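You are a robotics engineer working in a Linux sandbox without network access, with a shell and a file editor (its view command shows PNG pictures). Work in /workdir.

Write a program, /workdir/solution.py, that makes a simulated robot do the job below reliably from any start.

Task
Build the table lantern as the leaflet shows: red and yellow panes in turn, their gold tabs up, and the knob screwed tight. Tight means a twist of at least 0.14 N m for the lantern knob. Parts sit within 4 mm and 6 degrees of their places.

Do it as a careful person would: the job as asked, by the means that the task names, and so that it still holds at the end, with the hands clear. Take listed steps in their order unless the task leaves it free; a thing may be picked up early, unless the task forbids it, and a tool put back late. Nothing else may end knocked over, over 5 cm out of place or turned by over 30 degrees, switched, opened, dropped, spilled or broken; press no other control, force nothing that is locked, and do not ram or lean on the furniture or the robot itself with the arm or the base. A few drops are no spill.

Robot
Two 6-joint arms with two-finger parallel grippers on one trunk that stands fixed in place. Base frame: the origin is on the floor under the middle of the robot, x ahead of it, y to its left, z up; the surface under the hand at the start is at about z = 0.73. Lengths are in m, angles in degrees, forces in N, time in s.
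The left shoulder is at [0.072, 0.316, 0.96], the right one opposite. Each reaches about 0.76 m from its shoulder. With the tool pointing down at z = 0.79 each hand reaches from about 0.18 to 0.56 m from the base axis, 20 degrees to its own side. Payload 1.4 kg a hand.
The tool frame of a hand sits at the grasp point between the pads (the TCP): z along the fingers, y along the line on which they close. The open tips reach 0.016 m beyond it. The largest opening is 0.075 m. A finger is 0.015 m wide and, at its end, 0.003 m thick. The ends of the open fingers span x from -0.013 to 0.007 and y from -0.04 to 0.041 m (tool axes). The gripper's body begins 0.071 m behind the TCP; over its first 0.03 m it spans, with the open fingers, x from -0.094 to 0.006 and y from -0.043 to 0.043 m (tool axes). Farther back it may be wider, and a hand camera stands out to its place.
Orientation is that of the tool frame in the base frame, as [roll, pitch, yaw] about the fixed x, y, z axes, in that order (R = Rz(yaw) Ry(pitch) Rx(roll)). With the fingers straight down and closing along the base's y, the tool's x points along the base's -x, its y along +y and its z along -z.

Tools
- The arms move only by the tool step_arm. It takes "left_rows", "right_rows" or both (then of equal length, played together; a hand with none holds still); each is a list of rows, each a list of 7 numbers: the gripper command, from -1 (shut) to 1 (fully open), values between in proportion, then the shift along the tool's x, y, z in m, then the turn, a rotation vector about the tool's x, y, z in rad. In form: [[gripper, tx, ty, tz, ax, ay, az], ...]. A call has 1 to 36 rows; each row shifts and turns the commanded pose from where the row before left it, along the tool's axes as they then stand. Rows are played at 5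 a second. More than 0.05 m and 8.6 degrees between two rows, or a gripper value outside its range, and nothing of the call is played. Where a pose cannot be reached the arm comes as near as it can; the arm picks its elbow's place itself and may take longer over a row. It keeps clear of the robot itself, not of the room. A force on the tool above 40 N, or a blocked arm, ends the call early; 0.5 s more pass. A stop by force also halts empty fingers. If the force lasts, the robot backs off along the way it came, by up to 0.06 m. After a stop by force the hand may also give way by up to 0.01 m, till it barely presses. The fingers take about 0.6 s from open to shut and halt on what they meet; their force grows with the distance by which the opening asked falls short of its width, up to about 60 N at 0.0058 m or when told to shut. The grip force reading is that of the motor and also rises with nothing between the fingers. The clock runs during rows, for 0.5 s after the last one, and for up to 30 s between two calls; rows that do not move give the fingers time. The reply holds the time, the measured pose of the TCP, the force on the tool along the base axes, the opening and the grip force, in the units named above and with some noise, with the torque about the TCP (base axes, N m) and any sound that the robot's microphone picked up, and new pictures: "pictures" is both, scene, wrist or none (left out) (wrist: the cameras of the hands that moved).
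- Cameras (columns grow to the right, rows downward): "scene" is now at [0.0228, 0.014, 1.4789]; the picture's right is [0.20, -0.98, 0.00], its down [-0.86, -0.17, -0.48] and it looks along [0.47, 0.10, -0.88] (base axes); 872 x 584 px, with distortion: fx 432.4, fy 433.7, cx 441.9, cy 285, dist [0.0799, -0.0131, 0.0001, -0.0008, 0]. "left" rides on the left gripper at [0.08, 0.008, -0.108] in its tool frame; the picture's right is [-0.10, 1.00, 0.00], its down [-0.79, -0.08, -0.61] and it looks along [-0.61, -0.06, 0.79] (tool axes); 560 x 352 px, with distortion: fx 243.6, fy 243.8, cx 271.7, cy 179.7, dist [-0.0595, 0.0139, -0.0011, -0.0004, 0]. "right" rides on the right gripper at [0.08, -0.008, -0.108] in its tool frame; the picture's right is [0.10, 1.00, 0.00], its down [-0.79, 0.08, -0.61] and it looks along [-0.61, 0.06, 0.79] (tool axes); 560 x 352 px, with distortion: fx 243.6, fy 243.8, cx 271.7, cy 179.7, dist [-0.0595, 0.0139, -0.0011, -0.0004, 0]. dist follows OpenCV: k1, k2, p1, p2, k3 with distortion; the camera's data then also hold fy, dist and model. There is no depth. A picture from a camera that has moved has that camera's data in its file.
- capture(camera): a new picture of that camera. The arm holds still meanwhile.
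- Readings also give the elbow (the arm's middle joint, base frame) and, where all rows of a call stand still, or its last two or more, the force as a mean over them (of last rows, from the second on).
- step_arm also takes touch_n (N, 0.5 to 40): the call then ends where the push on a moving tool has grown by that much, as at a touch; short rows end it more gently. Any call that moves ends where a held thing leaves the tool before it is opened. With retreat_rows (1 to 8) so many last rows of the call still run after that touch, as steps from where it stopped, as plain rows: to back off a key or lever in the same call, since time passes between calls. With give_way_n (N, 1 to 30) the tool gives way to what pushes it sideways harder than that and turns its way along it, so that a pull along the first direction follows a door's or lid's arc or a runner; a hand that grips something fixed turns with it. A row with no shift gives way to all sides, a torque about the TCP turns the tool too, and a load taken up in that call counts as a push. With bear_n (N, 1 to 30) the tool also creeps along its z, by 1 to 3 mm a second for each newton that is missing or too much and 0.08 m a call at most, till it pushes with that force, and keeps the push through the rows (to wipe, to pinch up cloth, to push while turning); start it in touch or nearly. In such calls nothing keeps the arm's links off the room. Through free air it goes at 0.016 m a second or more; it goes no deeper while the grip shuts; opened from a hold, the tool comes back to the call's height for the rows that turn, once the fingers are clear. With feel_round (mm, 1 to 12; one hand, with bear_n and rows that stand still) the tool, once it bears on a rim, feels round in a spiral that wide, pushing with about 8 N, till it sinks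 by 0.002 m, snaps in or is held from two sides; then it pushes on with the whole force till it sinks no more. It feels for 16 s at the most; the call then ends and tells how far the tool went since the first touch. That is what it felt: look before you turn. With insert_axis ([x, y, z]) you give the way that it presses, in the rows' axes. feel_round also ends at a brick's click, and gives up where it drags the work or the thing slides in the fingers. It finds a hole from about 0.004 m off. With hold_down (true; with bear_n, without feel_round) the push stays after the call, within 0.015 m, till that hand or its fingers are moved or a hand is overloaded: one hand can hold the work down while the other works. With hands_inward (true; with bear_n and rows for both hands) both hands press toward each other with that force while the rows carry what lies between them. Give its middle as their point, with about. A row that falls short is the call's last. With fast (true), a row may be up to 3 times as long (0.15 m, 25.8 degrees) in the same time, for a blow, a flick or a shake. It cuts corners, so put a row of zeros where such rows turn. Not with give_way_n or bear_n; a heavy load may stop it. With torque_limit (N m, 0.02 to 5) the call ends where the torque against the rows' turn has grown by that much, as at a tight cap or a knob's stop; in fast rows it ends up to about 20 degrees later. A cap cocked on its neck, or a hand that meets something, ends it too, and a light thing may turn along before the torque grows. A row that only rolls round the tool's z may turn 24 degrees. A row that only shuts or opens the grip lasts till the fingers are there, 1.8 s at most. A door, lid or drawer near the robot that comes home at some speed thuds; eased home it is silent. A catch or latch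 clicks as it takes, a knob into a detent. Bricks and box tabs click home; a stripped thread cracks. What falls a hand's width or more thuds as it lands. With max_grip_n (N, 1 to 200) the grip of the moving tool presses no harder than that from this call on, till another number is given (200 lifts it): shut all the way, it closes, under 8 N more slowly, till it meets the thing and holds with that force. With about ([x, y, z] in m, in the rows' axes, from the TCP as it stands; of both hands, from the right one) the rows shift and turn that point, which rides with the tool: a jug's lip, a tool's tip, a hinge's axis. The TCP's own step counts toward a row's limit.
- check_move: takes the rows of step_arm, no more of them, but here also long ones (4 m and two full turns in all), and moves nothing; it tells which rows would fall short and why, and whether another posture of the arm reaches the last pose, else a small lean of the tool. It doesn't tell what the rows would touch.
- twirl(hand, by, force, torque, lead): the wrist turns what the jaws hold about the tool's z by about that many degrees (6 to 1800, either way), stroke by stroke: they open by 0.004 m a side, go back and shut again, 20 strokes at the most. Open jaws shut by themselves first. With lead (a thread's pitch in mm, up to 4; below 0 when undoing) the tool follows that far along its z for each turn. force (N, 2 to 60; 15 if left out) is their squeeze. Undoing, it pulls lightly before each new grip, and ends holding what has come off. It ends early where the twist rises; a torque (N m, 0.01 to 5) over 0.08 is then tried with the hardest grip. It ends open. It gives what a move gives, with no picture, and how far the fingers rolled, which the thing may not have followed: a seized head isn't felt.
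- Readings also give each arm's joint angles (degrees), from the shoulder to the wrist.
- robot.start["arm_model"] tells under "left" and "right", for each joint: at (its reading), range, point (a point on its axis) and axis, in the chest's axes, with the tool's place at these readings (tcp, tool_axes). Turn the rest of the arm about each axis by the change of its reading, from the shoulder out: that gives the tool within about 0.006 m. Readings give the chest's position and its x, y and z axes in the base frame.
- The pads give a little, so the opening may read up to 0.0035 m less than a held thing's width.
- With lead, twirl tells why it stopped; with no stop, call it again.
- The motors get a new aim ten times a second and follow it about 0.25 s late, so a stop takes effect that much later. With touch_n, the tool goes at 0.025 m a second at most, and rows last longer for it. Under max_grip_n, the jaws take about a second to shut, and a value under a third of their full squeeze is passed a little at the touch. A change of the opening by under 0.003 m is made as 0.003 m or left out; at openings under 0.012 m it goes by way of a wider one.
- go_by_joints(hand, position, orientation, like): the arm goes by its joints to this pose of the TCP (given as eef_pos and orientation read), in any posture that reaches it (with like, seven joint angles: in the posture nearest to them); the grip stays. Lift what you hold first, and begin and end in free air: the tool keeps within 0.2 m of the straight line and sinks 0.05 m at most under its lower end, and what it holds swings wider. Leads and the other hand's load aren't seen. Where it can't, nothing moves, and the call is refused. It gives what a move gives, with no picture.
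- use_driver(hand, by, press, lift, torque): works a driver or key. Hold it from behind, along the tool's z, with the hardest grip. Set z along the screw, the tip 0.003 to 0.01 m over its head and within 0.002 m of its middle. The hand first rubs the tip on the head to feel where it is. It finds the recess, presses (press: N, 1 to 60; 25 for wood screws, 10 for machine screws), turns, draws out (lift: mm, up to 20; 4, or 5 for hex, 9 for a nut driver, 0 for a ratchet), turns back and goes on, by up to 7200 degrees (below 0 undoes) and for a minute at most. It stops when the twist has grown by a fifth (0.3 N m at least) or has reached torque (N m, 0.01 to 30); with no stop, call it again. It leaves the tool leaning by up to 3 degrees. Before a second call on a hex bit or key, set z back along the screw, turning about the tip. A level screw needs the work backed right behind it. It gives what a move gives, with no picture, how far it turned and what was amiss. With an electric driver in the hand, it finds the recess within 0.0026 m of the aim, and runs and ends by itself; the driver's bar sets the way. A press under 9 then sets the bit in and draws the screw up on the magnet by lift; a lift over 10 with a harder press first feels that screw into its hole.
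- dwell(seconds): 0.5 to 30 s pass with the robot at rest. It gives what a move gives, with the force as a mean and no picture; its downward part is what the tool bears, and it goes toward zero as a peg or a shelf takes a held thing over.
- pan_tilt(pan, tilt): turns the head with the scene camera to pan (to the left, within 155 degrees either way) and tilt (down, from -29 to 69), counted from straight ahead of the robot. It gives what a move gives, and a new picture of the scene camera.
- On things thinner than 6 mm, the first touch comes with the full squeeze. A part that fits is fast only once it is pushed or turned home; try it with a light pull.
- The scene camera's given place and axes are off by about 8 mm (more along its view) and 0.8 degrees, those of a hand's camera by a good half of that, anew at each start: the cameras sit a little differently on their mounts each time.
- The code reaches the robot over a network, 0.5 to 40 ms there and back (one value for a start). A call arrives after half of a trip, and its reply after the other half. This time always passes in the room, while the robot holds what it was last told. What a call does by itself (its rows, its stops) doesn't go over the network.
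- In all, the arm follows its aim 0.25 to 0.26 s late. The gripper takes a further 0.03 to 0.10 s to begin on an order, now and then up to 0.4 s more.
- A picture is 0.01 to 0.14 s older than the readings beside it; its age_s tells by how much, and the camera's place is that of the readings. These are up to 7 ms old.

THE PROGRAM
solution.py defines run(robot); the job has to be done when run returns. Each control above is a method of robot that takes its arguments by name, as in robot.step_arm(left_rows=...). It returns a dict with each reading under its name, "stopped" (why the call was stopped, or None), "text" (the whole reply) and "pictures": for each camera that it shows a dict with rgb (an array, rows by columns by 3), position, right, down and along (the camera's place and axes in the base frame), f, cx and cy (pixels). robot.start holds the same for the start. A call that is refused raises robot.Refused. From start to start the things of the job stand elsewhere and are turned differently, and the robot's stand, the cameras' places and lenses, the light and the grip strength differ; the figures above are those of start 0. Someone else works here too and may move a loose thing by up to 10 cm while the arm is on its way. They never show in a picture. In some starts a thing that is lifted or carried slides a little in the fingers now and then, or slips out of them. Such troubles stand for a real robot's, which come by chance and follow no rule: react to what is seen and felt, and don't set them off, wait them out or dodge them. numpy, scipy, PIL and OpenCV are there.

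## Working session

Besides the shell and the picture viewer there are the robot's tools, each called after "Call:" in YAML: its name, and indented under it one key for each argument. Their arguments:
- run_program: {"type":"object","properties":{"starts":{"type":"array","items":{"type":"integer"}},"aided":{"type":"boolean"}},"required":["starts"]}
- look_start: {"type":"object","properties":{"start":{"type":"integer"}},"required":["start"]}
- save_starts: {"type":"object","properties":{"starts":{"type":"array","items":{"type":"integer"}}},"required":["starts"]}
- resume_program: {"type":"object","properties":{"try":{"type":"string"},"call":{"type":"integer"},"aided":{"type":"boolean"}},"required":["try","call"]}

Start 0 reads:
time_s: 0.0
left_eef_pos: [0.1829, 0.5341, 1.0174]
left_orientation: [179.3, -0.3, -179.6]
left_contact_force: [0.3, -0.3, 0.0]
left_wrist_torque: [0.0, 0.01, 0.04]
left_finger_gap: 0.0749
left_grasp_force: 0.1
left_joint angles: [-54.2, 3.6, 0.0, 92.4, 83.7, 90.6, -53.8]
left_elbow: [0.081, 0.33, 1.2232]
right_eef_pos: [0.2724, -0.0281, 0.9827]
right_orientation: [-179.9, 0.4, -179.7]
right_contact_force: [-0.2, 0.8, -0.4]
right_wrist_torque: [-0.02, -0.01, 0.03]
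right_finger_gap: 0.0749
right_grasp_force: 0.1
right_joint angles: [46.9, 22.7, 0.0, 76.6, 80.6, 90.4, 46.5]
right_elbow: [0.143, -0.211, 1.2039]
chest position: [-0.0001, -0.0, 0.96]
chest axes: [[1.0, 0.0, 0.0], [0.0, 1.0, 0.0], [0.0, 0.0, 1.0]]
head pan, tilt: [11.5, 61.3]
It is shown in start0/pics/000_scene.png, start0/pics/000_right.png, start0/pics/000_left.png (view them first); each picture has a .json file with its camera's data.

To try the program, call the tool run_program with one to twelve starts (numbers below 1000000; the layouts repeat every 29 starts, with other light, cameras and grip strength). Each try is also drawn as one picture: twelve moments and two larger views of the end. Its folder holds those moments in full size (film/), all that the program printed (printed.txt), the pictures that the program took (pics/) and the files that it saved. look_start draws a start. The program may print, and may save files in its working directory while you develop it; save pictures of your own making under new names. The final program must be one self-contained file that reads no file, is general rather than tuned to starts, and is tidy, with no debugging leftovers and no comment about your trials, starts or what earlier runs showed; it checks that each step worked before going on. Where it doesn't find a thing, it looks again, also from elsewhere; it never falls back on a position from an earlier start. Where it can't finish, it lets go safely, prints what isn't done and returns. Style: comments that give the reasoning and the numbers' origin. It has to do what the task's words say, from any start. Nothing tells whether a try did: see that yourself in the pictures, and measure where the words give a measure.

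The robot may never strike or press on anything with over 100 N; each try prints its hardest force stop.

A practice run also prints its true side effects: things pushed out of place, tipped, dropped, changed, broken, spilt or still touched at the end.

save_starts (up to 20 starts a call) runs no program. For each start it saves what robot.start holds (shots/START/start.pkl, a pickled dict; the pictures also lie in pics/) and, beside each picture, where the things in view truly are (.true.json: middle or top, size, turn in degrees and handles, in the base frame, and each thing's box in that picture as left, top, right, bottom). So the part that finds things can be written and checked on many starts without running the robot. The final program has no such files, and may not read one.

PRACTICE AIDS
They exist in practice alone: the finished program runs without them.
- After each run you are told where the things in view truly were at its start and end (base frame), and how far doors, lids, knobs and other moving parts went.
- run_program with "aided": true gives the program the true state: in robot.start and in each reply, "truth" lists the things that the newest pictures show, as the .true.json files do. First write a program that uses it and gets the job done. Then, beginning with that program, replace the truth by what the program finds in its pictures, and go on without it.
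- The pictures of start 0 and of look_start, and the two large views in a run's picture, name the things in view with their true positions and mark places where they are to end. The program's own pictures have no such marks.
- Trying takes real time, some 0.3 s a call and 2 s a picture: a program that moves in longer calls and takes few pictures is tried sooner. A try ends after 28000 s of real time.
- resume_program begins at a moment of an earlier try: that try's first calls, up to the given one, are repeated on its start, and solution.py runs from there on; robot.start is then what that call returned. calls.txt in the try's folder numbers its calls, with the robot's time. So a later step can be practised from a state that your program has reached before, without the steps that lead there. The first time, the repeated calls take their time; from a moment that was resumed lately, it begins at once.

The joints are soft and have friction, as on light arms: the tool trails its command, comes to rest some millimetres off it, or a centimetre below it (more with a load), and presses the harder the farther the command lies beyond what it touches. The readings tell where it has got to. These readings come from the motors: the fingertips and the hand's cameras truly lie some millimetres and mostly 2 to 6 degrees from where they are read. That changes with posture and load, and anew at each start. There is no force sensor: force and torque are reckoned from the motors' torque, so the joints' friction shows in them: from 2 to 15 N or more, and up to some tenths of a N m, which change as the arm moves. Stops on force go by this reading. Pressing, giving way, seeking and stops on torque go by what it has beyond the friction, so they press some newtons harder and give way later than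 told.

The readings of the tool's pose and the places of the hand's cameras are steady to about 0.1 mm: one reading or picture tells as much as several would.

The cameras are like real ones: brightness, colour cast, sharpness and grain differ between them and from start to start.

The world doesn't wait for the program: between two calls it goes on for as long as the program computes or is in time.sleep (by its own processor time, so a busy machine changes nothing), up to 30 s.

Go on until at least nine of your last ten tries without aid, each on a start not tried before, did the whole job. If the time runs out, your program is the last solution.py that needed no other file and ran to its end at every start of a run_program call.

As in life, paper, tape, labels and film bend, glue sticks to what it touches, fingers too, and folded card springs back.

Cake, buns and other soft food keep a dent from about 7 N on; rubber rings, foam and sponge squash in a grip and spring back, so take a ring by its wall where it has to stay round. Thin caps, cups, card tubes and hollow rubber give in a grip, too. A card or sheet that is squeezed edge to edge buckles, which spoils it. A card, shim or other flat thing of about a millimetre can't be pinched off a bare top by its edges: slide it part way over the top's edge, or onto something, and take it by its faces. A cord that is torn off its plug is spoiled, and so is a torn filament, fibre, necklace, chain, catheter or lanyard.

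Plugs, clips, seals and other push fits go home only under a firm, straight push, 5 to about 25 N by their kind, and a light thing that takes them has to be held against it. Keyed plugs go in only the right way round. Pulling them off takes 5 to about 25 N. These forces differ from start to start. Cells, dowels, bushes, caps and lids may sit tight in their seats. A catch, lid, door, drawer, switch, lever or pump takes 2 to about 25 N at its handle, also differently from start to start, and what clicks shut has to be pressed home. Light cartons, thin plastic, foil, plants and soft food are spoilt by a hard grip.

```bash
cd /workdir; ls -laR . | head -50; cat start0/pics/*.json; nproc; free -g; python3 -c "import numpy, scipy, cv2, PIL; print(numpy.__version__, scipy.__version__, cv2.__version__, PIL.__version__)"; python3 --version
```

```text
.:
total 16
drwxr-xr-x  4 agent agent 4096 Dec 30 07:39 .
drwxr-xr-x 22 root  root  4096 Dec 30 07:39 ..
drwxr-xr-x  2 agent agent 4096 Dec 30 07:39 pics
drwxr-xr-x  3 agent agent 4096 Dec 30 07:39 start0

./pics:
total 8
drwxr-xr-x 2 agent agent 4096 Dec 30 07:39 .
drwxr-xr-x 4 agent agent 4096 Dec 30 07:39 ..

./start0:
total 12
drwxr-xr-x 3 agent agent 4096 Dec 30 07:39 .
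drwxr-xr-x 4 agent agent 4096 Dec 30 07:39 ..
drwxr-xr-x 2 agent agent 4096 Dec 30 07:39 pics

./start0/pics:
total 1372
drwxr-xr-x 2 agent agent   4096 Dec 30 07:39 .
drwxr-xr-x 3 agent agent   4096 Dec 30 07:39 ..
-rw-r--r-- 1 agent agent    278 Jan  1  1970 000_left.json
-rw-r--r-- 1 agent agent 316482 Jan  1  1970 000_left.png
-rw-r--r-- 1 agent agent    280 Jan  1  1970 000_right.json
-rw-r--r-- 1 agent agent 333384 Jan  1  1970 000_right.png
-rw-r--r-- 1 agent agent    274 Jan  1  1970 000_scene.json
-rw-r--r-- 1 agent agent 728741 Jan  1  1970 000_scene.png
{"position": [0.1033, 0.5403, 1.1257], "right": [0.0915, 0.9957, 0.0102], "down": [0.7911, -0.0789, 0.6066], "along": [0.6048, -0.0474, -0.795], "f": 243.6, "cx": 271.7, "cy": 179.7, "fy": 243.8, "dist": [-0.0595, 0.0139, -0.0011, -0.0004, 0], "model": "radial", "age_s": 0.016}{"position": [0.1923, -0.0361, 1.0906], "right": [-0.1021, 0.9948, -0.0035], "down": [0.7829, 0.0826, 0.6166], "along": [0.6137, 0.0602, -0.7873], "f": 243.6, "cx": 271.7, "cy": 179.7, "fy": 243.8, "dist": [-0.0595, 0.0139, -0.0011, -0.0004, 0], "model": "radial", "age_s": 0.026}{"position": [0.0228, 0.014, 1.4789], "right": [0.1995, -0.9799, 0.0], "down": [-0.8594, -0.175, -0.4805], "along": [0.4708, 0.0959, -0.877], "f": 432.4, "cx": 441.9, "cy": 285.0, "fy": 433.7, "dist": [0.0799, -0.0131, 0.0001, -0.0008, 0], "model": "radial", "age_s": 0.044}2
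               total        used        free      shared  buff/cache   available
Mem:               3           0           3           0           0           3
Swap:              0           0           0
2.3.5 1.16.1 4.12.0 12.3.0
Python 3.13.15
```

View /workdir/start0/pics/000_scene.png

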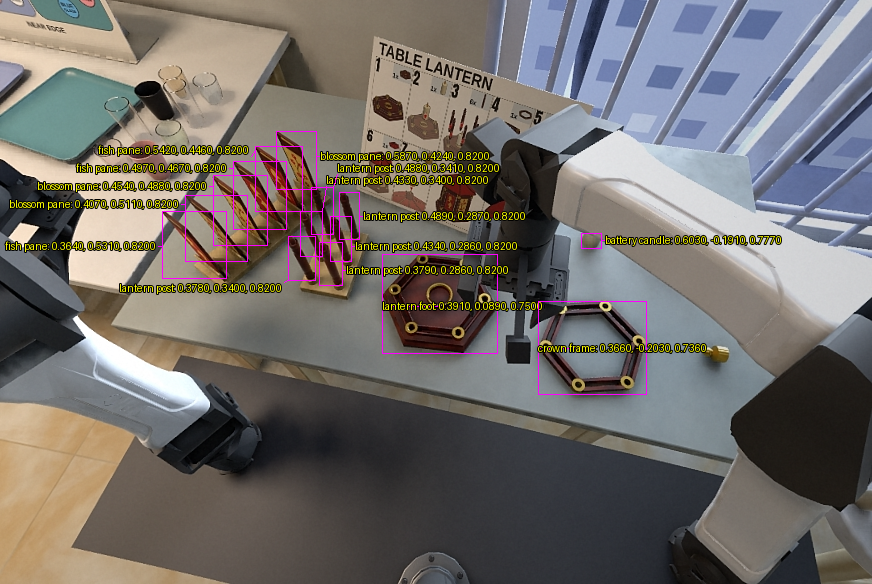

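View /workdir/start0/pics/000_right.png

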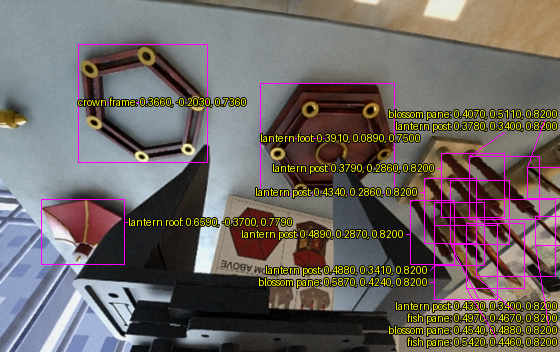

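View /workdir/start0/pics/000_left.png

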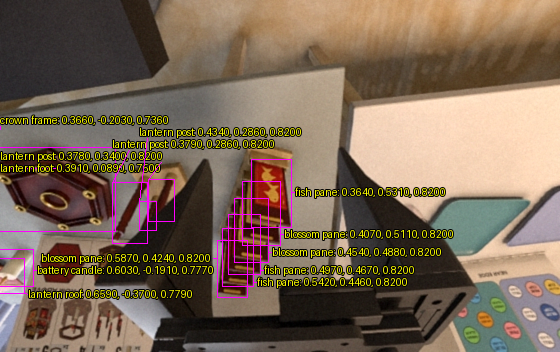

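Call:
save_starts:
  starts: [0,1,2,3,4,5,6,7,8,9,10,11,12,13,14,15,16,17,18,19]

```text
shots/0: start.pkl, pics/000_scene.true.json, pics/000_right.true.json, pics/000_left.true.json
shots/1: start.pkl, pics/000_scene.true.json, pics/000_right.true.json, pics/000_left.true.json
shots/2: start.pkl, pics/000_scene.true.json, pics/000_right.true.json, pics/000_left.true.json
shots/3: start.pkl, pics/000_scene.true.json, pics/000_right.true.json, pics/000_left.true.json
shots/4: start.pkl, pics/000_scene.true.json, pics/000_right.true.json, pics/000_left.true.json
shots/5: start.pkl, pics/000_scene.true.json, pics/000_right.true.json, pics/000_left.true.json
shots/6: start.pkl, pics/000_scene.true.json, pics/000_right.true.json, pics/000_left.true.json
shots/7: start.pkl, pics/000_scene.true.json, pics/000_right.true.json, pics/000_left.true.json
shots/8: start.pkl, pics/000_scene.true.json, pics/000_right.true.json, pics/000_left.true.json
shots/9: start.pkl, pics/000_scene.true.json, pics/000_right.true.json, pics/000_left.true.json
shots/10: start.pkl, pics/000_scene.true.json, pics/000_right.true.json, pics/000_left.true.json
shots/11: start.pkl, pics/000_scene.true.json, pics/000_right.true.json, pics/000_left.true.json
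shots/12: start.pkl, pics/000_scene.true.json, pics/000_right.true.json, pics/000_left.true.json
shots/13: start.pkl, pics/000_scene.true.json, pics/000_right.true.json, pics/000_left.true.json
shots/14: start.pkl, pics/000_scene.true.json, pics/000_right.true.json, pics/000_left.true.json
shots/15: start.pkl, pics/000_scene.true.json, pics/000_right.true.json, pics/000_left.true.json
shots/16: start.pkl, pics/000_scene.true.json, pics/000_right.true.json, pics/000_left.true.json
shots/17: start.pkl, pics/000_scene.true.json, pics/000_right.true.json, pics/000_left.true.json
shots/18: start.pkl, pics/000_scene.true.json, pics/000_right.true.json, pics/000_left.true.json
shots/19: start.pkl, pics/000_scene.true.json, pics/000_right.true.json, pics/000_left.true.json
```

Call:
look_start:
  start: 1

```text
time_s: 0.0
left_eef_pos: [0.2053, 0.5144, 0.9625]
left_orientation: [178.8, 0.1, -179.8]
left_contact_force: [1.0, -0.5, -0.5]
left_wrist_torque: [0.06, 0.04, 0.02]
left_finger_gap: 0.075
left_grasp_force: 0.0
left_joint angles: [-48.1, 2.4, 0.0, 106.1, 70.6, 90.7, -47.9]
left_elbow: [0.0809, 0.323, 1.2239]
right_eef_pos: [0.2703, -0.0452, 0.9614]
right_orientation: [179.9, 0.5, -179.7]
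right_contact_force: [0.6, 0.0, -0.8]
right_wrist_torque: [0.02, 0.02, 0.03]
right_finger_gap: 0.075
right_grasp_force: 0.1
right_joint angles: [45.2, 19.1, 0.0, 86.3, 74.2, 90.3, 44.9]
right_elbow: [0.1349, -0.224, 1.209]
chest position: [0.0003, -0.0001, 0.9601]
chest axes: [[1.0, 0.0, 0.0], [0.0, 1.0, 0.0], [0.0, 0.0, 1.0]]
head pan, tilt: [0.9, 62.1]
pictures: runs/002_start1/pics/000_scene.png, runs/002_start1/pics/000_right.png, runs/002_start1/pics/000_left.png
```

```bash
cd /workdir; ls -R shots/0 runs; cat shots/0/pics/000_scene.true.json; echo; cat shots/0/pics/000_right.true.json; echo; python3 -c "
import pickle
d=pickle.load(open('shots/0/start.pkl','rb'))
for k,v in d.items():
    if k=='pictures':
        for c,p in v.items():
            print(c,{a:(b if a!='rgb' else b.shape) for a,b in p.items()})
    else: print(k,repr(v))
"
```

```text
runs:
002_start1

runs/002_start1:
pics

runs/002_start1/pics:
000_left.json
000_left.png
000_right.json
000_right.png
000_scene.json
000_scene.png

shots/0:
pics
start.pkl

shots/0/pics:
000_left.json
000_left.png
000_left.true.json
000_right.json
000_right.png
000_right.true.json
000_scene.json
000_scene.png
000_scene.true.json
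{"time_s": 0.0, "things": [{"name": "lantern foot", "centre": [0.391, 0.089, 0.75], "size": [0.224, 0.194, 0.04], "yaw": -84.0, "tilt": 0, "foot_top_z": [0.73, 0.77], "box": [382, 254, 497, 353]}, {"name": "battery candle", "centre": [0.603, -0.191, 0.777], "size": [0.038, 0.038, 0.094], "yaw": -112.0, "tilt": 0, "foot_top_z": [0.73, 0.824], "box": [581, 233, 601, 248]}, {"name": "lantern post", "centre": [0.378, 0.34, 0.82], "size": [0.016, 0.016, 0.141], "yaw": -180.0, "tilt": 0, "foot_top_z": [0.75, 0.891], "box": [288, 236, 315, 280]}, {"name": "lantern post", "centre": [0.433, 0.34, 0.82], "size": [0.016, 0.016, 0.141], "yaw": -180.0, "tilt": 0, "foot_top_z": [0.75, 0.891], "box": [300, 211, 322, 256]}, {"name": "lantern post", "centre": [0.488, 0.341, 0.82], "size": [0.016, 0.016, 0.141], "yaw": -180.0, "tilt": 0, "foot_top_z": [0.75, 0.891], "box": [311, 187, 333, 234]}, {"name": "lantern post", "centre": [0.379, 0.286, 0.82], "size": [0.016, 0.016, 0.141], "yaw": -180.0, "tilt": 0, "foot_top_z": [0.75, 0.891], "box": [319, 242, 342, 285]}, {"name": "lantern post", "centre": [0.434, 0.286, 0.82], "size": [0.016, 0.016, 0.141], "yaw": -180.0, "tilt": 0, "foot_top_z": [0.75, 0.891], "box": [330, 216, 351, 261]}, {"name": "lantern post", "centre": [0.489, 0.287, 0.82], "size": [0.016, 0.016, 0.141], "yaw": -180.0, "tilt": 0, "foot_top_z": [0.75, 0.891], "box": [339, 192, 359, 239]}, {"name": "fish pane", "centre": [0.364, 0.531, 0.82], "size": [0.06, 0.005, 0.153], "yaw": -116.0, "tilt": 1, "foot_top_z": [0.744, 0.897], "box": [162, 211, 226, 278]}, {"name": "blossom pane", "centre": [0.407, 0.511, 0.82], "size": [0.06, 0.005, 0.153], "yaw": -116.0, "tilt": 1, "foot_top_z": [0.744, 0.897], "box": [185, 195, 247, 261]}, {"name": "fish pane", "centre": [0.497, 0.467, 0.82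], "size": [0.06, 0.005, 0.153], "yaw": -116.0, "tilt": 1, "foot_top_z": [0.744, 0.897], "box": [233, 161, 286, 229]}, {"name": "blossom pane", "centre": [0.454, 0.488, 0.82], "size": [0.06, 0.005, 0.153], "yaw": -116.0, "tilt": 1, "foot_top_z": [0.744, 0.897], "box": [213, 175, 267, 245]}, {"name": "fish pane", "centre": [0.542, 0.446, 0.82], "size": [0.06, 0.005, 0.153], "yaw": -116.0, "tilt": 1, "foot_top_z": [0.744, 0.897], "box": [255, 146, 302, 211]}, {"name": "blossom pane", "centre": [0.587, 0.424, 0.82], "size": [0.06, 0.005, 0.153], "yaw": -116.0, "tilt": 1, "foot_top_z": [0.744, 0.897], "box": [276, 131, 316, 189]}, {"name": "crown frame", "centre": [0.366, -0.203, 0.736], "size": [0.192, 0.169, 0.012], "yaw": -74.0, "tilt": 0, "foot_top_z": [0.73, 0.742], "box": [538, 301, 646, 394]}, {"name": "lantern roof", "centre": [0.659, -0.37, 0.779], "size": [0.216, 0.187, 0.099], "yaw": 109.0, "tilt": 0, "foot_top_z": [0.73, 0.829]}]}
{"time_s": 0.0, "things": [{"name": "lantern foot", "centre": [0.391, 0.089, 0.75], "size": [0.224, 0.194, 0.04], "yaw": -84.0, "tilt": 0, "foot_top_z": [0.73, 0.77], "box": [260, 83, 394, 194]}, {"name": "battery candle", "centre": [0.603, -0.191, 0.777], "size": [0.038, 0.038, 0.094], "yaw": -112.0, "tilt": 0, "foot_top_z": [0.73, 0.824]}, {"name": "lantern post", "centre": [0.378, 0.34, 0.82], "size": [0.016, 0.016, 0.141], "yaw": -180.0, "tilt": 0, "foot_top_z": [0.75, 0.891], "box": [469, 156, 539, 219]}, {"name": "lantern post", "centre": [0.433, 0.34, 0.82], "size": [0.016, 0.016, 0.141], "yaw": -180.0, "tilt": 0, "foot_top_z": [0.75, 0.891], "box": [450, 180, 509, 244]}, {"name": "lantern post", "centre": [0.488, 0.341, 0.82], "size": [0.016, 0.016, 0.141], "yaw": -180.0, "tilt": 0, "foot_top_z": [0.75, 0.891], "box": [434, 202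, 484, 265]}, {"name": "lantern post", "centre": [0.379, 0.286, 0.82], "size": [0.016, 0.016, 0.141], "yaw": -180.0, "tilt": 0, "foot_top_z": [0.75, 0.891], "box": [441, 153, 504, 217]}, {"name": "lantern post", "centre": [0.434, 0.286, 0.82], "size": [0.016, 0.016, 0.141], "yaw": -180.0, "tilt": 0, "foot_top_z": [0.75, 0.891], "box": [424, 178, 476, 243]}, {"name": "lantern post", "centre": [0.489, 0.287, 0.82], "size": [0.016, 0.016, 0.141], "yaw": -180.0, "tilt": 0, "foot_top_z": [0.75, 0.891], "box": [410, 200, 454, 264]}, {"name": "fish pane", "centre": [0.364, 0.531, 0.82], "size": [0.06, 0.005, 0.153], "yaw": -116.0, "tilt": 1, "foot_top_z": [0.744, 0.897]}, {"name": "blossom pane", "centre": [0.407, 0.511, 0.82], "size": [0.06, 0.005, 0.153], "yaw": -116.0, "tilt": 1, "foot_top_z": [0.744, 0.897], "box": [527, 167, 562, 198]}, {"name": "fish pane", "centre": [0.497, 0.467, 0.82], "size": [0.06, 0.005, 0.153], "yaw": -116.0, "tilt": 1, "foot_top_z": [0.744, 0.897], "box": [476, 199, 555, 276]}, {"name": "blossom pane", "centre": [0.454, 0.488, 0.82], "size": [0.06, 0.005, 0.153], "yaw": -116.0, "tilt": 1, "foot_top_z": [0.744, 0.897], "box": [535, 216, 562, 245]}, {"name": "fish pane", "centre": [0.542, 0.446, 0.82], "size": [0.06, 0.005, 0.153], "yaw": -116.0, "tilt": 1, "foot_top_z": [0.744, 0.897], "box": [466, 223, 524, 288]}, {"name": "blossom pane", "centre": [0.587, 0.424, 0.82], "size": [0.06, 0.005, 0.153], "yaw": -116.0, "tilt": 1, "foot_top_z": [0.744, 0.897], "box": [434, 225, 497, 299]}, {"name": "crown frame", "centre": [0.366, -0.203, 0.736], "size": [0.192, 0.169, 0.012], "yaw": -74.0, "tilt": 0, "foot_top_z": [0.73, 0.742], "box": [78, 44, 207, 162]}, {"name": "lantern roof", "centre": [0.659, -0.37, 0.779], "size": [0.216, 0.187, 0.099], "yaw": 109.0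, "tilt": 0, "foot_top_z": [0.73, 0.829], "box": [41, 199, 124, 264]}]}
stopped None
text 'time_s: 0.0\nleft_eef_pos: [0.1829, 0.5341, 1.0174]\nleft_orientation: [179.3, -0.3, -179.6]\nleft_contact_force: [0.3, -0.3, 0.0]\nleft_wrist_torque: [0.0, 0.01, 0.04]\nleft_finger_gap: 0.0749\nleft_grasp_force: 0.1\nleft_joint angles: [-54.2, 3.6, 0.0, 92.4, 83.7, 90.6, -53.8]\nleft_elbow: [0.081, 0.33, 1.2232]\nright_eef_pos: [0.2724, -0.0281, 0.9827]\nright_orientation: [-179.9, 0.4, -179.7]\nright_contact_force: [-0.2, 0.8, -0.4]\nright_wrist_torque: [-0.02, -0.01, 0.03]\nright_finger_gap: 0.0749\nright_grasp_force: 0.1\nright_joint angles: [46.9, 22.7, 0.0, 76.6, 80.6, 90.4, 46.5]\nright_elbow: [0.143, -0.211, 1.2039]\nchest position: [-0.0001, -0.0, 0.96]\nchest axes: [[1.0, 0.0, 0.0], [0.0, 1.0, 0.0], [0.0, 0.0, 1.0]]\nhead pan, tilt: [11.5, 61.3]'
time_s 0.0
left_eef_pos [0.1829, 0.5341, 1.0174]
left_orientation [179.3, -0.3, -179.6]
left_contact_force [0.3, -0.3, 0.0]
left_wrist_torque [0.0, 0.01, 0.04]
left_finger_gap 0.0749
left_grasp_force 0.1
left_joint angles [-54.2, 3.6, 0.0, 92.4, 83.7, 90.6, -53.8]
left_elbow [0.081, 0.33, 1.2232]
right_eef_pos [0.2724, -0.0281, 0.9827]
right_orientation [-179.9, 0.4, -179.7]
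right_contact_force [-0.2, 0.8, -0.4]
right_wrist_torque [-0.02, -0.01, 0.03]
right_finger_gap 0.0749
right_grasp_force 0.1
right_joint angles [46.9, 22.7, 0.0, 76.6, 80.6, 90.4, 46.5]
right_elbow [0.143, -0.211, 1.2039]
chest position [-0.0001, -0.0, 0.96]
chest axes [[1.0, 0.0, 0.0], [0.0, 1.0, 0.0], [0.0, 0.0, 1.0]]
head pan, tilt [11.5, 61.3]
scene {'position': array([0.0228, 0.014 , 1.4789]), 'right': array([ 0.1995, -0.9799,  0.    ]), 'down': array([-0.8594, -0.175 , -0.4805]), 'along': array([ 0.4708,  0.0959, -0.877 ]), 'f': 432.4, 'cx': 441.9, 'cy': 285.0, 'fy': 433.7, 'dist': array([ 0.0799, -0.0131,  0.0001, -0.0008,  0.    ]), 'model': 'radial', 'age_s': 0.044, 'rgb': (584, 872, 3)}
right {'position': array([ 0.1923, -0.0361,  1.0906]), 'right': array([-0.1021,  0.9948, -0.0035]), 'down': array([0.7829, 0.0826, 0.6166]), 'along': array([ 0.6137,  0.0602, -0.7873]), 'f': 243.6, 'cx': 271.7, 'cy': 179.7, 'fy': 243.8, 'dist': array([-0.0595,  0.0139, -0.0011, -0.0004,  0.    ]), 'model': 'radial', 'age_s': 0.026, 'rgb': (352, 560, 3)}
left {'position': array([0.1033, 0.5403, 1.1257]), 'right': array([0.0915, 0.9957, 0.0102]), 'down': array([ 0.7911, -0.0789,  0.6066]), 'along': array([ 0.6048, -0.0474, -0.795 ]), 'f': 243.6, 'cx': 271.7, 'cy': 179.7, 'fy': 243.8, 'dist': array([-0.0595,  0.0139, -0.0011, -0.0004,  0.    ]), 'model': 'radial', 'age_s': 0.016, 'rgb': (352, 560, 3)}
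arm_model {'left': {'at': [-54.19, 3.59, 0.0, 92.41, 83.65, 90.64, -53.8], 'range': [[-148.0, 173.0], [-88.0, 118.0], [0.0, 0.0], [2.0, 175.0], [-88.0, 88.0], [2.0, 178.0], [-118.0, 118.0]], 'point': [[0.06, 0.3, -0.0409], [0.0717, 0.3162, 0.0], [0.0717, 0.3162, 0.0], [0.0814, 0.3296, 0.2635], [0.2276, 0.5323, 0.2975], [0.251, 0.5647, 0.2238], [0.2277, 0.5331, 0.1882]], 'axis': [[0.0, 0.0, -1.0], [-0.811, 0.585, 0.0], [0.0, 0.0, 0.0], [-0.811, 0.585, 0.0], [-0.811, 0.585, 0.0], [0.585, 0.811, 0.006], [0.0055, -0.0114, 0.9999]], 'slides': [False, False, False, False, False, False, False], 'tcp': [0.1829, 0.5343, 0.0575], 'tool_axes': [[-1.0, -0.0069, 0.0054], [-0.0068, 0.9999, 0.0115], [-0.0055, 0.0114, -0.9999]]}, 'right': {'at': [46.87, 22.66, 0.0, 76.62, 80.56, 90.36, 46.55], 'range': [[-148.0, 173.0], [-88.0, 118.0], [0.0, 0.0], [2.0, 175.0], [-88.0, 88.0], [2.0, 178.0], [-118.0, 118.0]], 'point': [[0.06, -0.3, -0.0409], [0.0737, -0.2854, 0.0], [0.0737, -0.2854, 0.0], [0.1432, -0.2111, 0.2436], [0.3151, -0.0276, 0.2633], [0.3423, 0.0013, 0.1894], [0.3155, -0.0276, 0.154]], 'axis': [[0.0, 0.0, 1.0], [-0.7298, 0.6837, 0.0], [0.0, 0.0, 0.0], [-0.7298, 0.6837, 0.0], [-0.7298, 0.6837, 0.0], [-0.6837, -0.7298, -0.0027], [0.0064, -0.0023, -1.0]], 'slides': [False, False, False, False, False, False, False], 'tcp': [0.2723, -0.0281, 0.0227], 'tool_axes': [[-1.0, -0.0056, -0.0064], [-0.0056, 1.0, -0.0023], [0.0064, -0.0023, -1.0]]}}
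```

View /workdir/runs/002_start1/pics/000_scene.png

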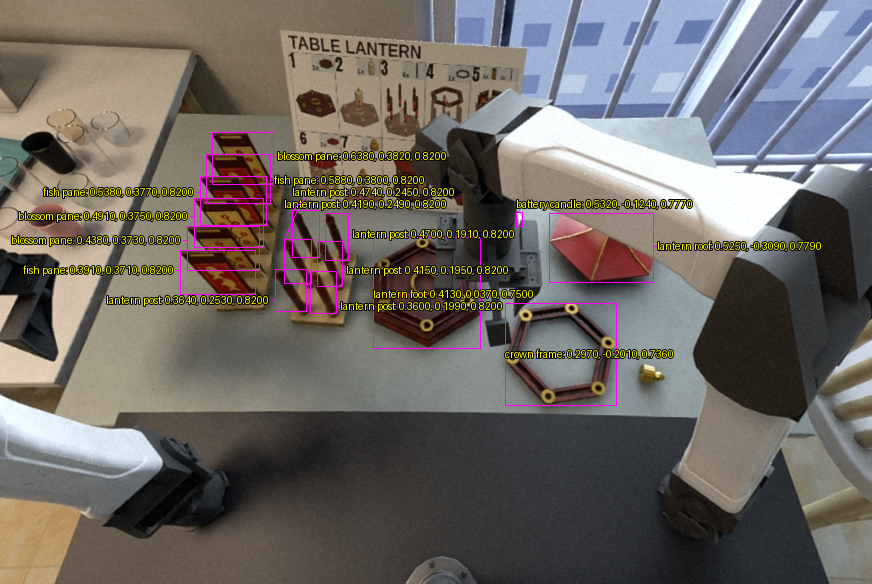

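Call:
save_starts:
  starts: [20,21,22,23,24,25,26,27,28]

```text
shots/20: start.pkl, pics/000_scene.true.json, pics/000_right.true.json, pics/000_left.true.json
shots/21: start.pkl, pics/000_scene.true.json, pics/000_right.true.json, pics/000_left.true.json
shots/22: start.pkl, pics/000_scene.true.json, pics/000_right.true.json, pics/000_left.true.json
shots/23: start.pkl, pics/000_scene.true.json, pics/000_right.true.json, pics/000_left.true.json
shots/24: start.pkl, pics/000_scene.true.json, pics/000_right.true.json, pics/000_left.true.json
shots/25: start.pkl, pics/000_scene.true.json, pics/000_right.true.json, pics/000_left.true.json
shots/26: start.pkl, pics/000_scene.true.json, pics/000_right.true.json, pics/000_left.true.json
shots/27: start.pkl, pics/000_scene.true.json, pics/000_right.true.json, pics/000_left.true.json
shots/28: start.pkl, pics/000_scene.true.json, pics/000_right.true.json, pics/000_left.true.json
```

```bash
cd /workdir; mkdir -p dev view; cat > dev/mont.py <<'E'
import sys, cv2, numpy as np
def mont(files, cols, out, scale=1.0, labels=None):
    ims=[cv2.imread(f) if isinstance(f,str) else f for f in files]
    h=max(i.shape[0] for i in ims); w=max(i.shape[1] for i in ims)
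    rows=(len(ims)+cols-1)//cols
    M=np.zeros((rows*h,cols*w,3),np.uint8)
    for k,i in enumerate(ims):
        r,c=divmod(k,cols); M[r*h:r*h+i.shape[0],c*w:c*w+i.shape[1]]=i
        if labels: cv2.putText(M,str(labels[k]),(c*w+5,r*h+25),0,0.8,(0,255,0),2)
    if scale!=1: M=cv2.resize(M,None,fx=scale,fy=scale,interpolation=cv2.INTER_AREA if scale<1 else cv2.INTER_CUBIC)
    cv2.imwrite(out,M)
if __name__=='__main__':
    mont(sys.argv[4:],int(sys.argv[1]),sys.argv[3],float(sys.argv[2]))
E
python3 - <<'E'
import sys; sys.path.insert(0,'dev')
from mont import mont
for k in range(0,20,6):
    ids=list(range(k,min(k+6,20)))
    mont([f'shots/{i}/pics/000_scene.png' for i in ids],2,f'view/m{k}.png',1.0,ids)
E
```

```text
(no output)
```

View /workdir/view/m0.png

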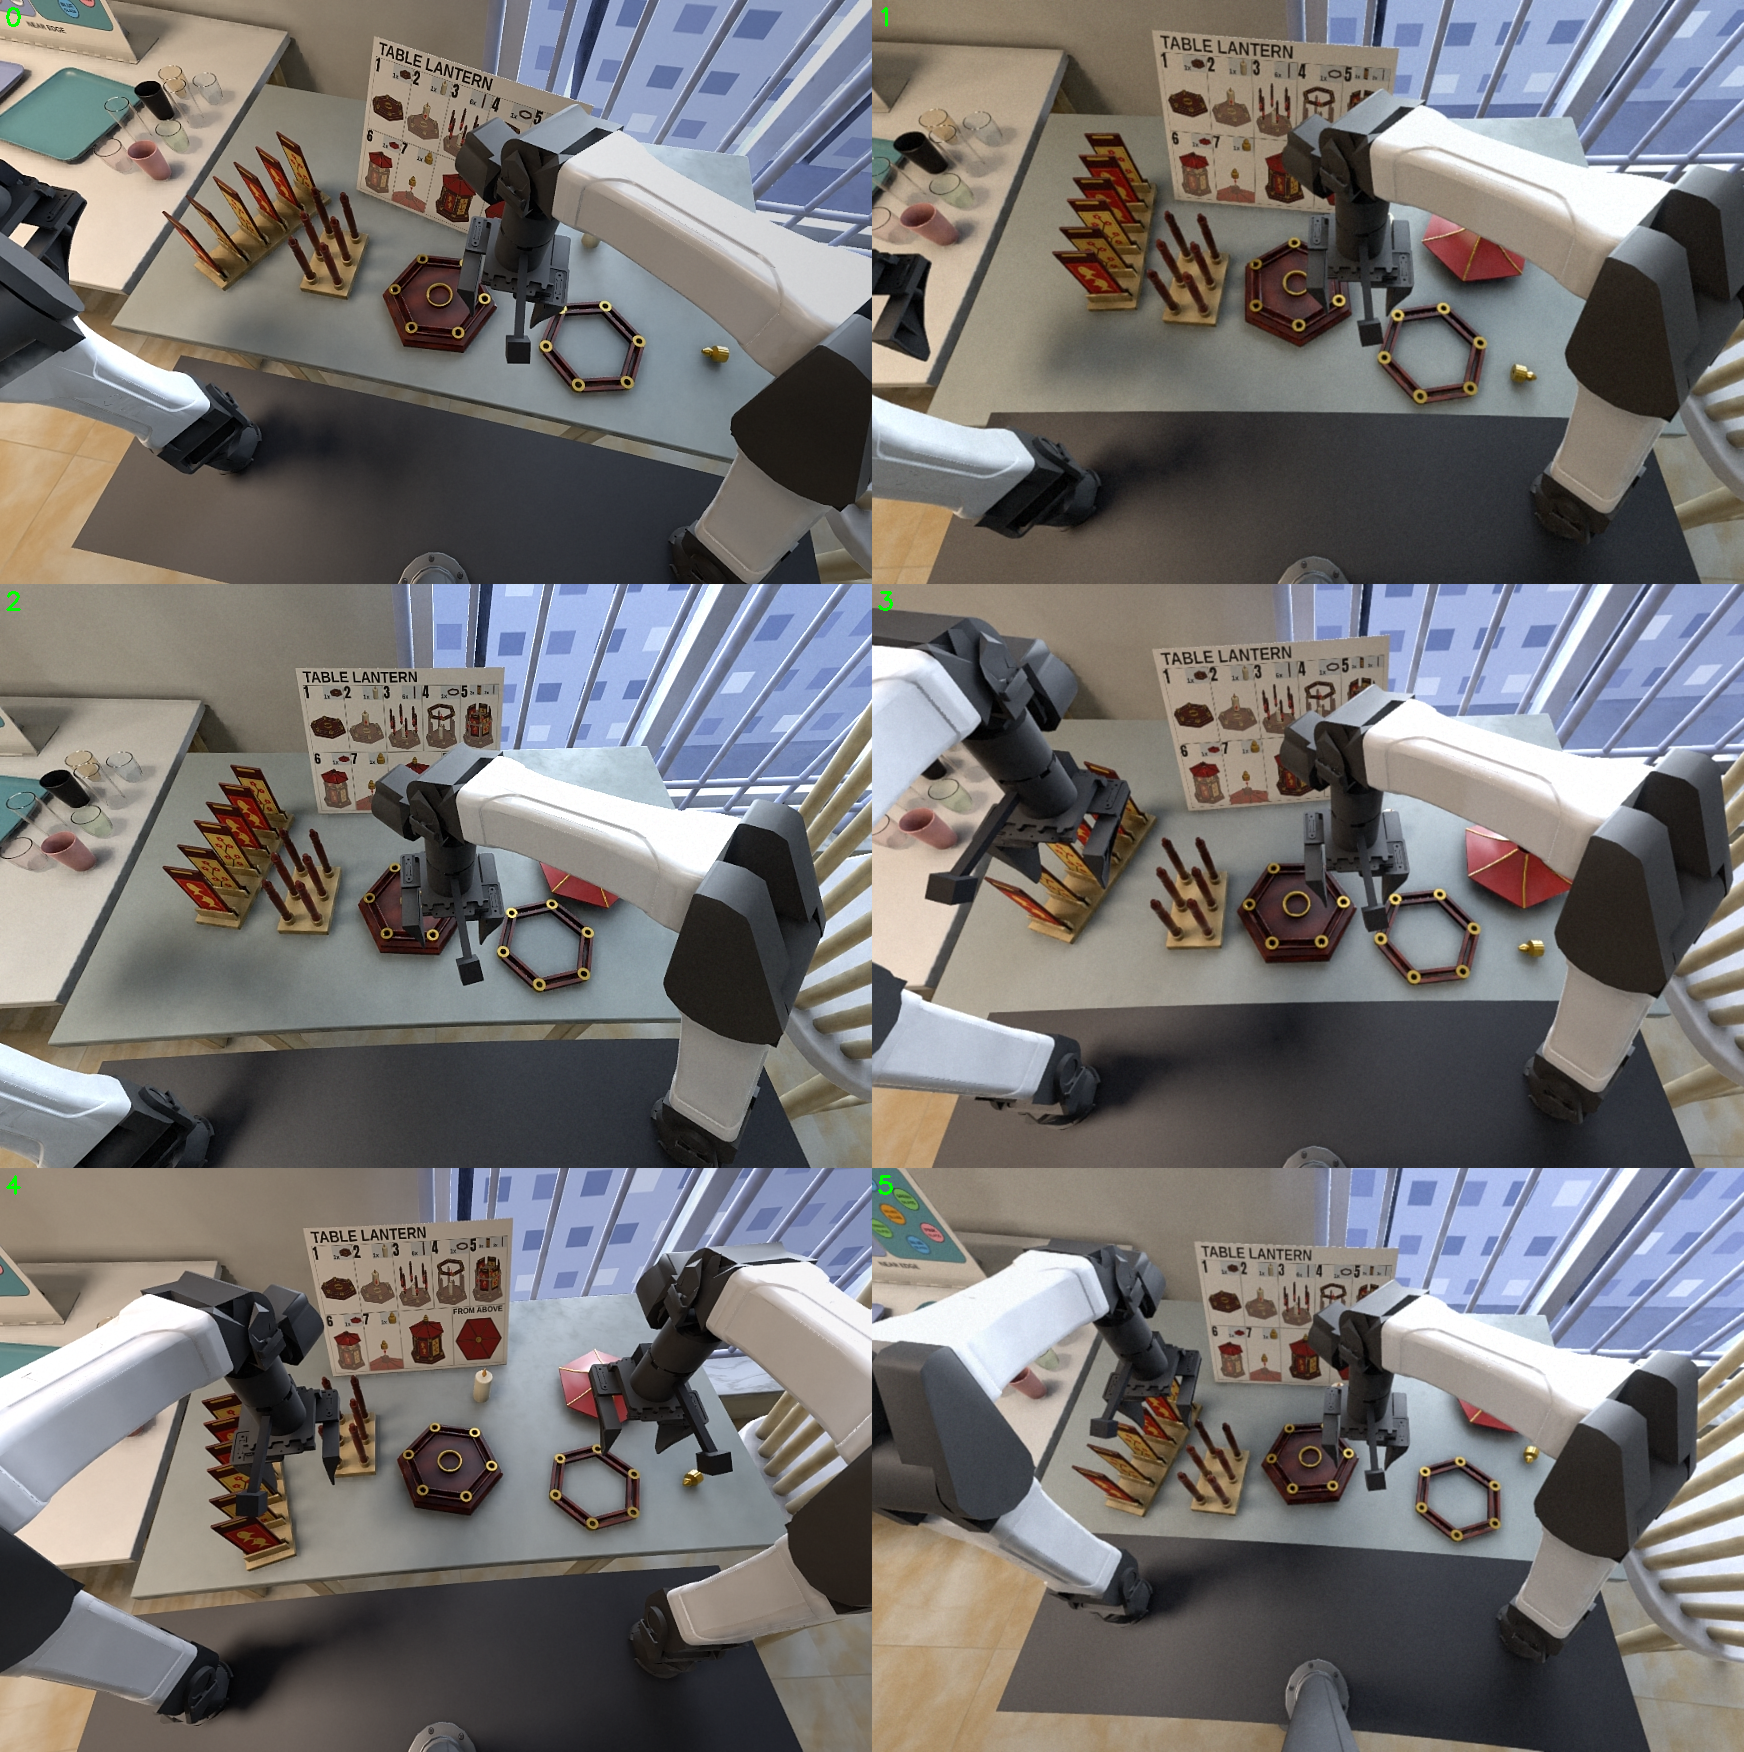

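```bash
cd /workdir; python3 - <<'E'
import json,glob,pickle,numpy as np
for s in range(29):
    T={}
    best=None
    allt=[]
    for c in ['scene','right','left']:
        d=json.load(open(f'shots/{s}/pics/000_{c}.true.json'))
        for t in d['things']:
            key=(t['name'],tuple(t['centre']))
            if key not in T: T[key]=t
    d=pickle.load(open(f'shots/{s}/start.pkl','rb'))
    out=f"{s:2d} "
    for n in ['lantern foot','battery candle','crown frame','lantern roof','lantern knob']:
        for t in T.values():
            if t['name']==n: out+=f"{n.split()[-1][:4]}({t['centre'][0]:.3f},{t['centre'][1]:.3f},{t['centre'][2]:.3f},{t['yaw']:.0f}) "
    P=[t for t in T.values() if 'post' in t['name']]
    Q=[t for t in T.values() if 'pane' in t['name']]
    out+=f"\n     posts{len(P)} {np.mean([t['centre'] for t in P],0).round(3)} y{P[0]['yaw']} panes{len(Q)} {np.mean([t['centre'] for t in Q],0).round(3)} y{[t['yaw'] for t in Q]} {''.join(t['name'][0] for t in sorted(Q,key=lambda t:t['centre'][0]))} far {max(t['centre'][0] for t in Q)}"
    print(out)
names=set()
for f in glob.glob('shots/*/pics/*.true.json'):
    for t in json.load(open(f))['things']: names.add((t['name'],tuple(t['size']),tuple(t['foot_top_z'])))
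for n in sorted(names): print(n)
E
```

```text
 0 foot(0.391,0.089,0.750,-84) cand(0.603,-0.191,0.777,-112) fram(0.366,-0.203,0.736,-74) roof(0.659,-0.370,0.779,109) 
     posts6 [0.434 0.313 0.82 ] y-180.0 panes6 [0.475 0.478 0.82 ] y[-116.0, -116.0, -116.0, -116.0, -116.0, -116.0] fbbffb far 0.587
 1 foot(0.413,0.037,0.750,-176) cand(0.532,-0.124,0.777,-70) fram(0.297,-0.201,0.736,-80) roof(0.525,-0.309,0.779,-82) 
     posts6 [0.417 0.222 0.82 ] y176.0 panes6 [0.514 0.376 0.82 ] y[-87.0, -87.0, -87.0, -87.0, -87.0, -87.0] fbbffb far 0.638
 2 foot(0.443,0.037,0.750,86) cand(0.602,-0.032,0.777,11) fram(0.360,-0.215,0.736,-78) roof(0.528,-0.325,0.779,-111) 
     posts6 [0.469 0.243 0.82 ] y176.0 panes6 [0.559 0.383 0.82 ] y[-101.0, -101.0, -101.0, -101.0, -101.0, -101.0] fbbffb far 0.68
 3 foot(0.357,0.025,0.750,-89) cand(0.522,-0.155,0.777,117) fram(0.306,-0.209,0.736,-84) roof(0.453,-0.398,0.779,-68) 
     posts6 [0.363 0.207 0.82 ] y-180.0 panes6 [0.452 0.409 0.82 ] y[-111.0, -111.0, -111.0, -111.0, -111.0, -111.0] fbbffb far 0.568
 4 foot(0.422,-0.053,0.750,-103) cand(0.608,-0.144,0.777,-145) fram(0.359,-0.342,0.736,-79) roof(0.595,-0.422,0.779,-63) 
     posts6 [0.496 0.148 0.82 ] y-180.0 panes6 [0.394 0.322 0.82 ] y[-75.0, -75.0, -75.0, -75.0, -75.0, -75.0] fbbffb far 0.514
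 5 foot(0.375,0.040,0.750,-82) cand(0.536,-0.015,0.777,-67) fram(0.313,-0.282,0.736,111) roof(0.573,-0.397,0.779,78) 
     posts6 [0.319 0.232 0.82 ] y177.0 panes6 [0.379 0.387 0.82 ] y[-103.0, -103.0, -103.0, -103.0, -103.0, -103.0] fbbffb far 0.499
 6 foot(0.354,0.145,0.750,-93) cand(0.341,-0.259,0.777,-143) fram(0.260,-0.110,0.736,-170) roof(0.618,-0.225,0.779,127) 
     posts6 [0.238 0.343 0.82 ] y172.0 panes6 [0.312 0.508 0.82 ] y[-71.0, -71.0, -71.0, -71.0, -71.0, -71.0] fbbffb far 0.429
 7 foot(0.420,0.028,0.750,-10) cand(0.555,-0.167,0.777,-110) fram(0.304,-0.252,0.736,-84) roof(0.643,-0.341,0.779,171) 
     posts6 [0.308 0.248 0.82 ] y-172.0 panes6 [0.374 0.422 0.82 ] y[-65.0, -65.0, -65.0, -65.0, -65.0, -65.0] fbbffb far 0.486
 8 foot(0.470,0.096,0.750,-83) cand(0.627,0.125,0.777,-52) fram(0.443,-0.195,0.736,-98) roof(0.716,-0.336,0.779,-138) 
     posts6 [0.462 0.291 0.82 ] y177.0 panes6 [0.493 0.438 0.82 ] y[-84.0, -84.0, -84.0, -84.0, -84.0, -84.0] fbbffb far 0.616
 9 foot(0.406,0.008,0.750,177) cand(0.595,0.115,0.777,-77) fram(0.396,-0.248,0.736,-77) roof(0.580,-0.323,0.779,-87) 
     posts6 [0.389 0.179 0.82 ] y178.0 panes6 [0.599 0.317 0.82 ] y[-87.0, -87.0, -87.0, -87.0, -87.0, -87.0] fbbffb far 0.723
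10 foot(0.411,0.085,0.750,-95) cand(0.593,0.191,0.777,-85) fram(0.375,-0.177,0.736,-87) roof(0.556,-0.308,0.779,-106) 
     posts6 [0.391 0.298 0.82 ] y175.0 panes6 [0.514 0.467 0.82 ] y[-74.0, -74.0, -74.0, -74.0, -74.0, -74.0] fbbffb far 0.634
11 foot(0.316,0.022,0.750,-176) cand(0.332,-0.500,0.777,-171) fram(0.385,-0.258,0.736,-92) roof(0.532,-0.406,0.779,-66) 
     posts6 [0.371 0.204 0.82 ] y177.0 panes6 [0.391 0.375 0.82 ] y[-97.0, -97.0, -97.0, -97.0, -97.0, -97.0] fbbffb far 0.514
12 foot(0.378,-0.012,0.750,-80) cand(0.537,-0.040,0.777,16) fram(0.391,-0.275,0.736,-107) roof(0.650,-0.296,0.779,-89) 
     posts6 [0.399 0.189 0.82 ] y175.0 panes6 [0.388 0.307 0.82 ] y[-92.0, -92.0, -92.0, -92.0, -92.0, -92.0] fbbffb far 0.512
13 foot(0.464,-0.053,0.750,167) cand(0.622,-0.254,0.777,70) fram(0.406,-0.311,0.736,-81) roof(0.568,-0.478,0.779,-111) 
     posts6 [0.47 0.16 0.82] y-164.0 panes6 [0.51  0.331 0.82 ] y[-75.0, -75.0, -75.0, -75.0, -75.0, -75.0] fbbffb far 0.63
14 foot(0.366,-0.061,0.750,-96) cand(0.553,-0.243,0.777,-120) fram(0.339,-0.329,0.736,-64) roof(0.631,-0.500,0.779,120) 
     posts6 [0.383 0.154 0.82 ] y-173.0 panes6 [0.478 0.311 0.82 ] y[-88.0, -88.0, -88.0, -88.0, -88.0, -88.0] fbbffb far 0.602
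15 foot(0.352,0.120,0.750,-173) cand(0.601,-0.071,0.777,124) fram(0.362,-0.128,0.736,-82) roof(0.632,-0.327,0.779,109) 
     posts6 [0.42  0.295 0.82 ] y180.0 panes6 [0.525 0.478 0.82 ] y[-62.0, -62.0, -62.0, -62.0, -62.0, -62.0] fbbffb far 0.635
16 foot(0.403,0.031,0.750,179) cand(0.496,-0.143,0.777,-94) fram(0.320,-0.362,0.736,-180) roof(0.627,-0.431,0.779,1) 
     posts6 [0.417 0.199 0.82 ] y-180.0 panes6 [0.434 0.358 0.82 ] y[-77.0, -77.0, -77.0, -77.0, -77.0, -77.0] fbbffb far 0.554
17 foot(0.357,0.070,0.750,0) cand(0.544,-0.163,0.777,-59) fram(0.361,-0.180,0.736,114) roof(0.624,-0.417,0.779,-111) 
     posts6 [0.391 0.266 0.82 ] y-151.0 panes6 [0.459 0.409 0.82 ] y[-91.0, -91.0, -91.0, -91.0, -91.0, -91.0] fbbffb far 0.583
18 foot(0.498,-0.007,0.750,-74) cand(0.573,-0.193,0.777,-31) fram(0.396,-0.332,0.736,-165) roof(0.677,-0.387,0.779,8) 
     posts6 [0.329 0.209 0.82 ] y175.0 panes6 [0.453 0.378 0.82 ] y[-103.0, -103.0, -103.0, -103.0, -103.0, -103.0] fbbffb far 0.573
19 foot(0.405,-0.030,0.750,-90) cand(0.517,-0.188,0.777,-98) fram(0.305,-0.282,0.736,-78) roof(0.663,-0.432,0.779,-62) 
     posts6 [0.306 0.166 0.82 ] y168.0 panes6 [0.458 0.358 0.82 ] y[-107.0, -107.0, -107.0, -107.0, -107.0, -107.0] fbbffb far 0.577
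20 foot(0.361,-0.038,0.750,179) cand(0.417,-0.242,0.777,-12) fram(0.281,-0.405,0.736,85) roof(0.566,-0.509,0.779,-15) 
     posts6 [0.487 0.137 0.82 ] y-173.0 panes6 [0.378 0.325 0.82 ] y[-79.0, -79.0, -79.0, -79.0, -79.0, -79.0] fbbffb far 0.5
21 foot(0.445,0.081,0.750,11) cand(0.545,-0.102,0.777,-34) fram(0.375,-0.179,0.736,-82) roof(0.591,-0.299,0.779,-92) 
     posts6 [0.329 0.306 0.82 ] y-166.0 panes6 [0.394 0.466 0.82 ] y[-78.0, -78.0, -78.0, -78.0, -78.0, -78.0] fbbffb far 0.516
22 foot(0.447,0.101,0.750,-19) cand(0.603,0.295,0.777,-14) fram(0.446,-0.197,0.736,-82) roof(0.725,-0.285,0.779,50) 
     posts6 [0.474 0.302 0.82 ] y174.0 panes6 [0.461 0.478 0.82 ] y[-101.0, -101.0, -101.0, -101.0, -101.0, -101.0] fbbffb far 0.583
23 foot(0.401,0.025,0.750,-88) cand(0.254,-0.392,0.777,116) fram(0.310,-0.215,0.736,-78) roof(0.438,-0.328,0.779,-62) 
     posts6 [0.317 0.214 0.82 ] y-178.0 panes6 [0.389 0.41  0.82 ] y[-113.0, -113.0, -113.0, -113.0, -113.0, -113.0] fbbffb far 0.504
24 foot(0.530,0.141,0.750,178) cand(0.536,-0.009,0.777,121) fram(0.366,-0.144,0.736,-88) roof(0.558,-0.244,0.779,-98) 
     posts6 [0.374 0.332 0.82 ] y-177.0 panes6 [0.486 0.479 0.82 ] y[-79.0, -79.0, -79.0, -79.0, -79.0, -79.0] fbbffb far 0.608
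25 foot(0.411,0.068,0.750,175) cand(0.543,-0.188,0.777,-137) fram(0.392,-0.188,0.736,-75) roof(0.376,-0.449,0.779,4) 
     posts6 [0.378 0.276 0.82 ] y166.0 panes6 [0.366 0.419 0.82 ] y[-82.0, -82.0, -82.0, -82.0, -82.0, -82.0] fbbffb far 0.489
26 foot(0.521,0.037,0.750,-79) cand(0.525,-0.191,0.777,4) fram(0.362,-0.224,0.736,96) roof(0.616,-0.388,0.779,-56) 
     posts6 [0.403 0.266 0.82 ] y177.0 panes6 [0.492 0.419 0.82 ] y[-79.0, -79.0, -79.0, -79.0, -79.0, -79.0] fbbffb far 0.613
27 foot(0.399,0.136,0.750,-92) cand(0.544,0.077,0.777,3) fram(0.340,-0.144,0.736,-71) roof(0.583,-0.159,0.779,-6) 
     posts6 [0.366 0.358 0.82 ] y-163.0 panes6 [0.459 0.499 0.82 ] y[-94.0, -94.0, -94.0, -94.0, -94.0, -94.0] fbbffb far 0.583
28 foot(0.349,0.088,0.750,99) cand(0.504,-0.050,0.777,-86) fram(0.310,-0.165,0.736,-78) roof(0.497,-0.294,0.779,-95) 
     posts6 [0.34  0.313 0.82 ] y176.0 panes6 [0.482 0.455 0.82 ] y[-83.0, -83.0, -83.0, -83.0, -83.0, -83.0] fbbffb far 0.605
('battery candle', (0.038, 0.038, 0.094), (0.73, 0.824))
('blossom pane', (0.06, 0.005, 0.153), (0.744, 0.897))
('crown frame', (0.192, 0.169, 0.012), (0.73, 0.742))
('fish pane', (0.06, 0.005, 0.153), (0.744, 0.897))
('lantern foot', (0.224, 0.194, 0.04), (0.73, 0.77))
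('lantern post', (0.016, 0.016, 0.141), (0.75, 0.891))
('lantern roof', (0.216, 0.187, 0.099), (0.73, 0.829))
```

```bash
cd /workdir; cat > dev/crop.py <<'E'
import sys, cv2
f,x0,y0,x1,y1,s,out=sys.argv[1],*map(int,sys.argv[2:6]),float(sys.argv[6]),sys.argv[7]
i=cv2.imread(f)[y0:y1,x0:x1]
cv2.imwrite(out,cv2.resize(i,None,fx=s,fy=s,interpolation=cv2.INTER_CUBIC))
E
python3 dev/crop.py shots/4/pics/000_scene.png 295 40 525 215 6 view/a.png; python3 dev/crop.py shots/4/pics/000_scene.png 180 170 740 410 3 view/b.png
```

```text
(no output)
```

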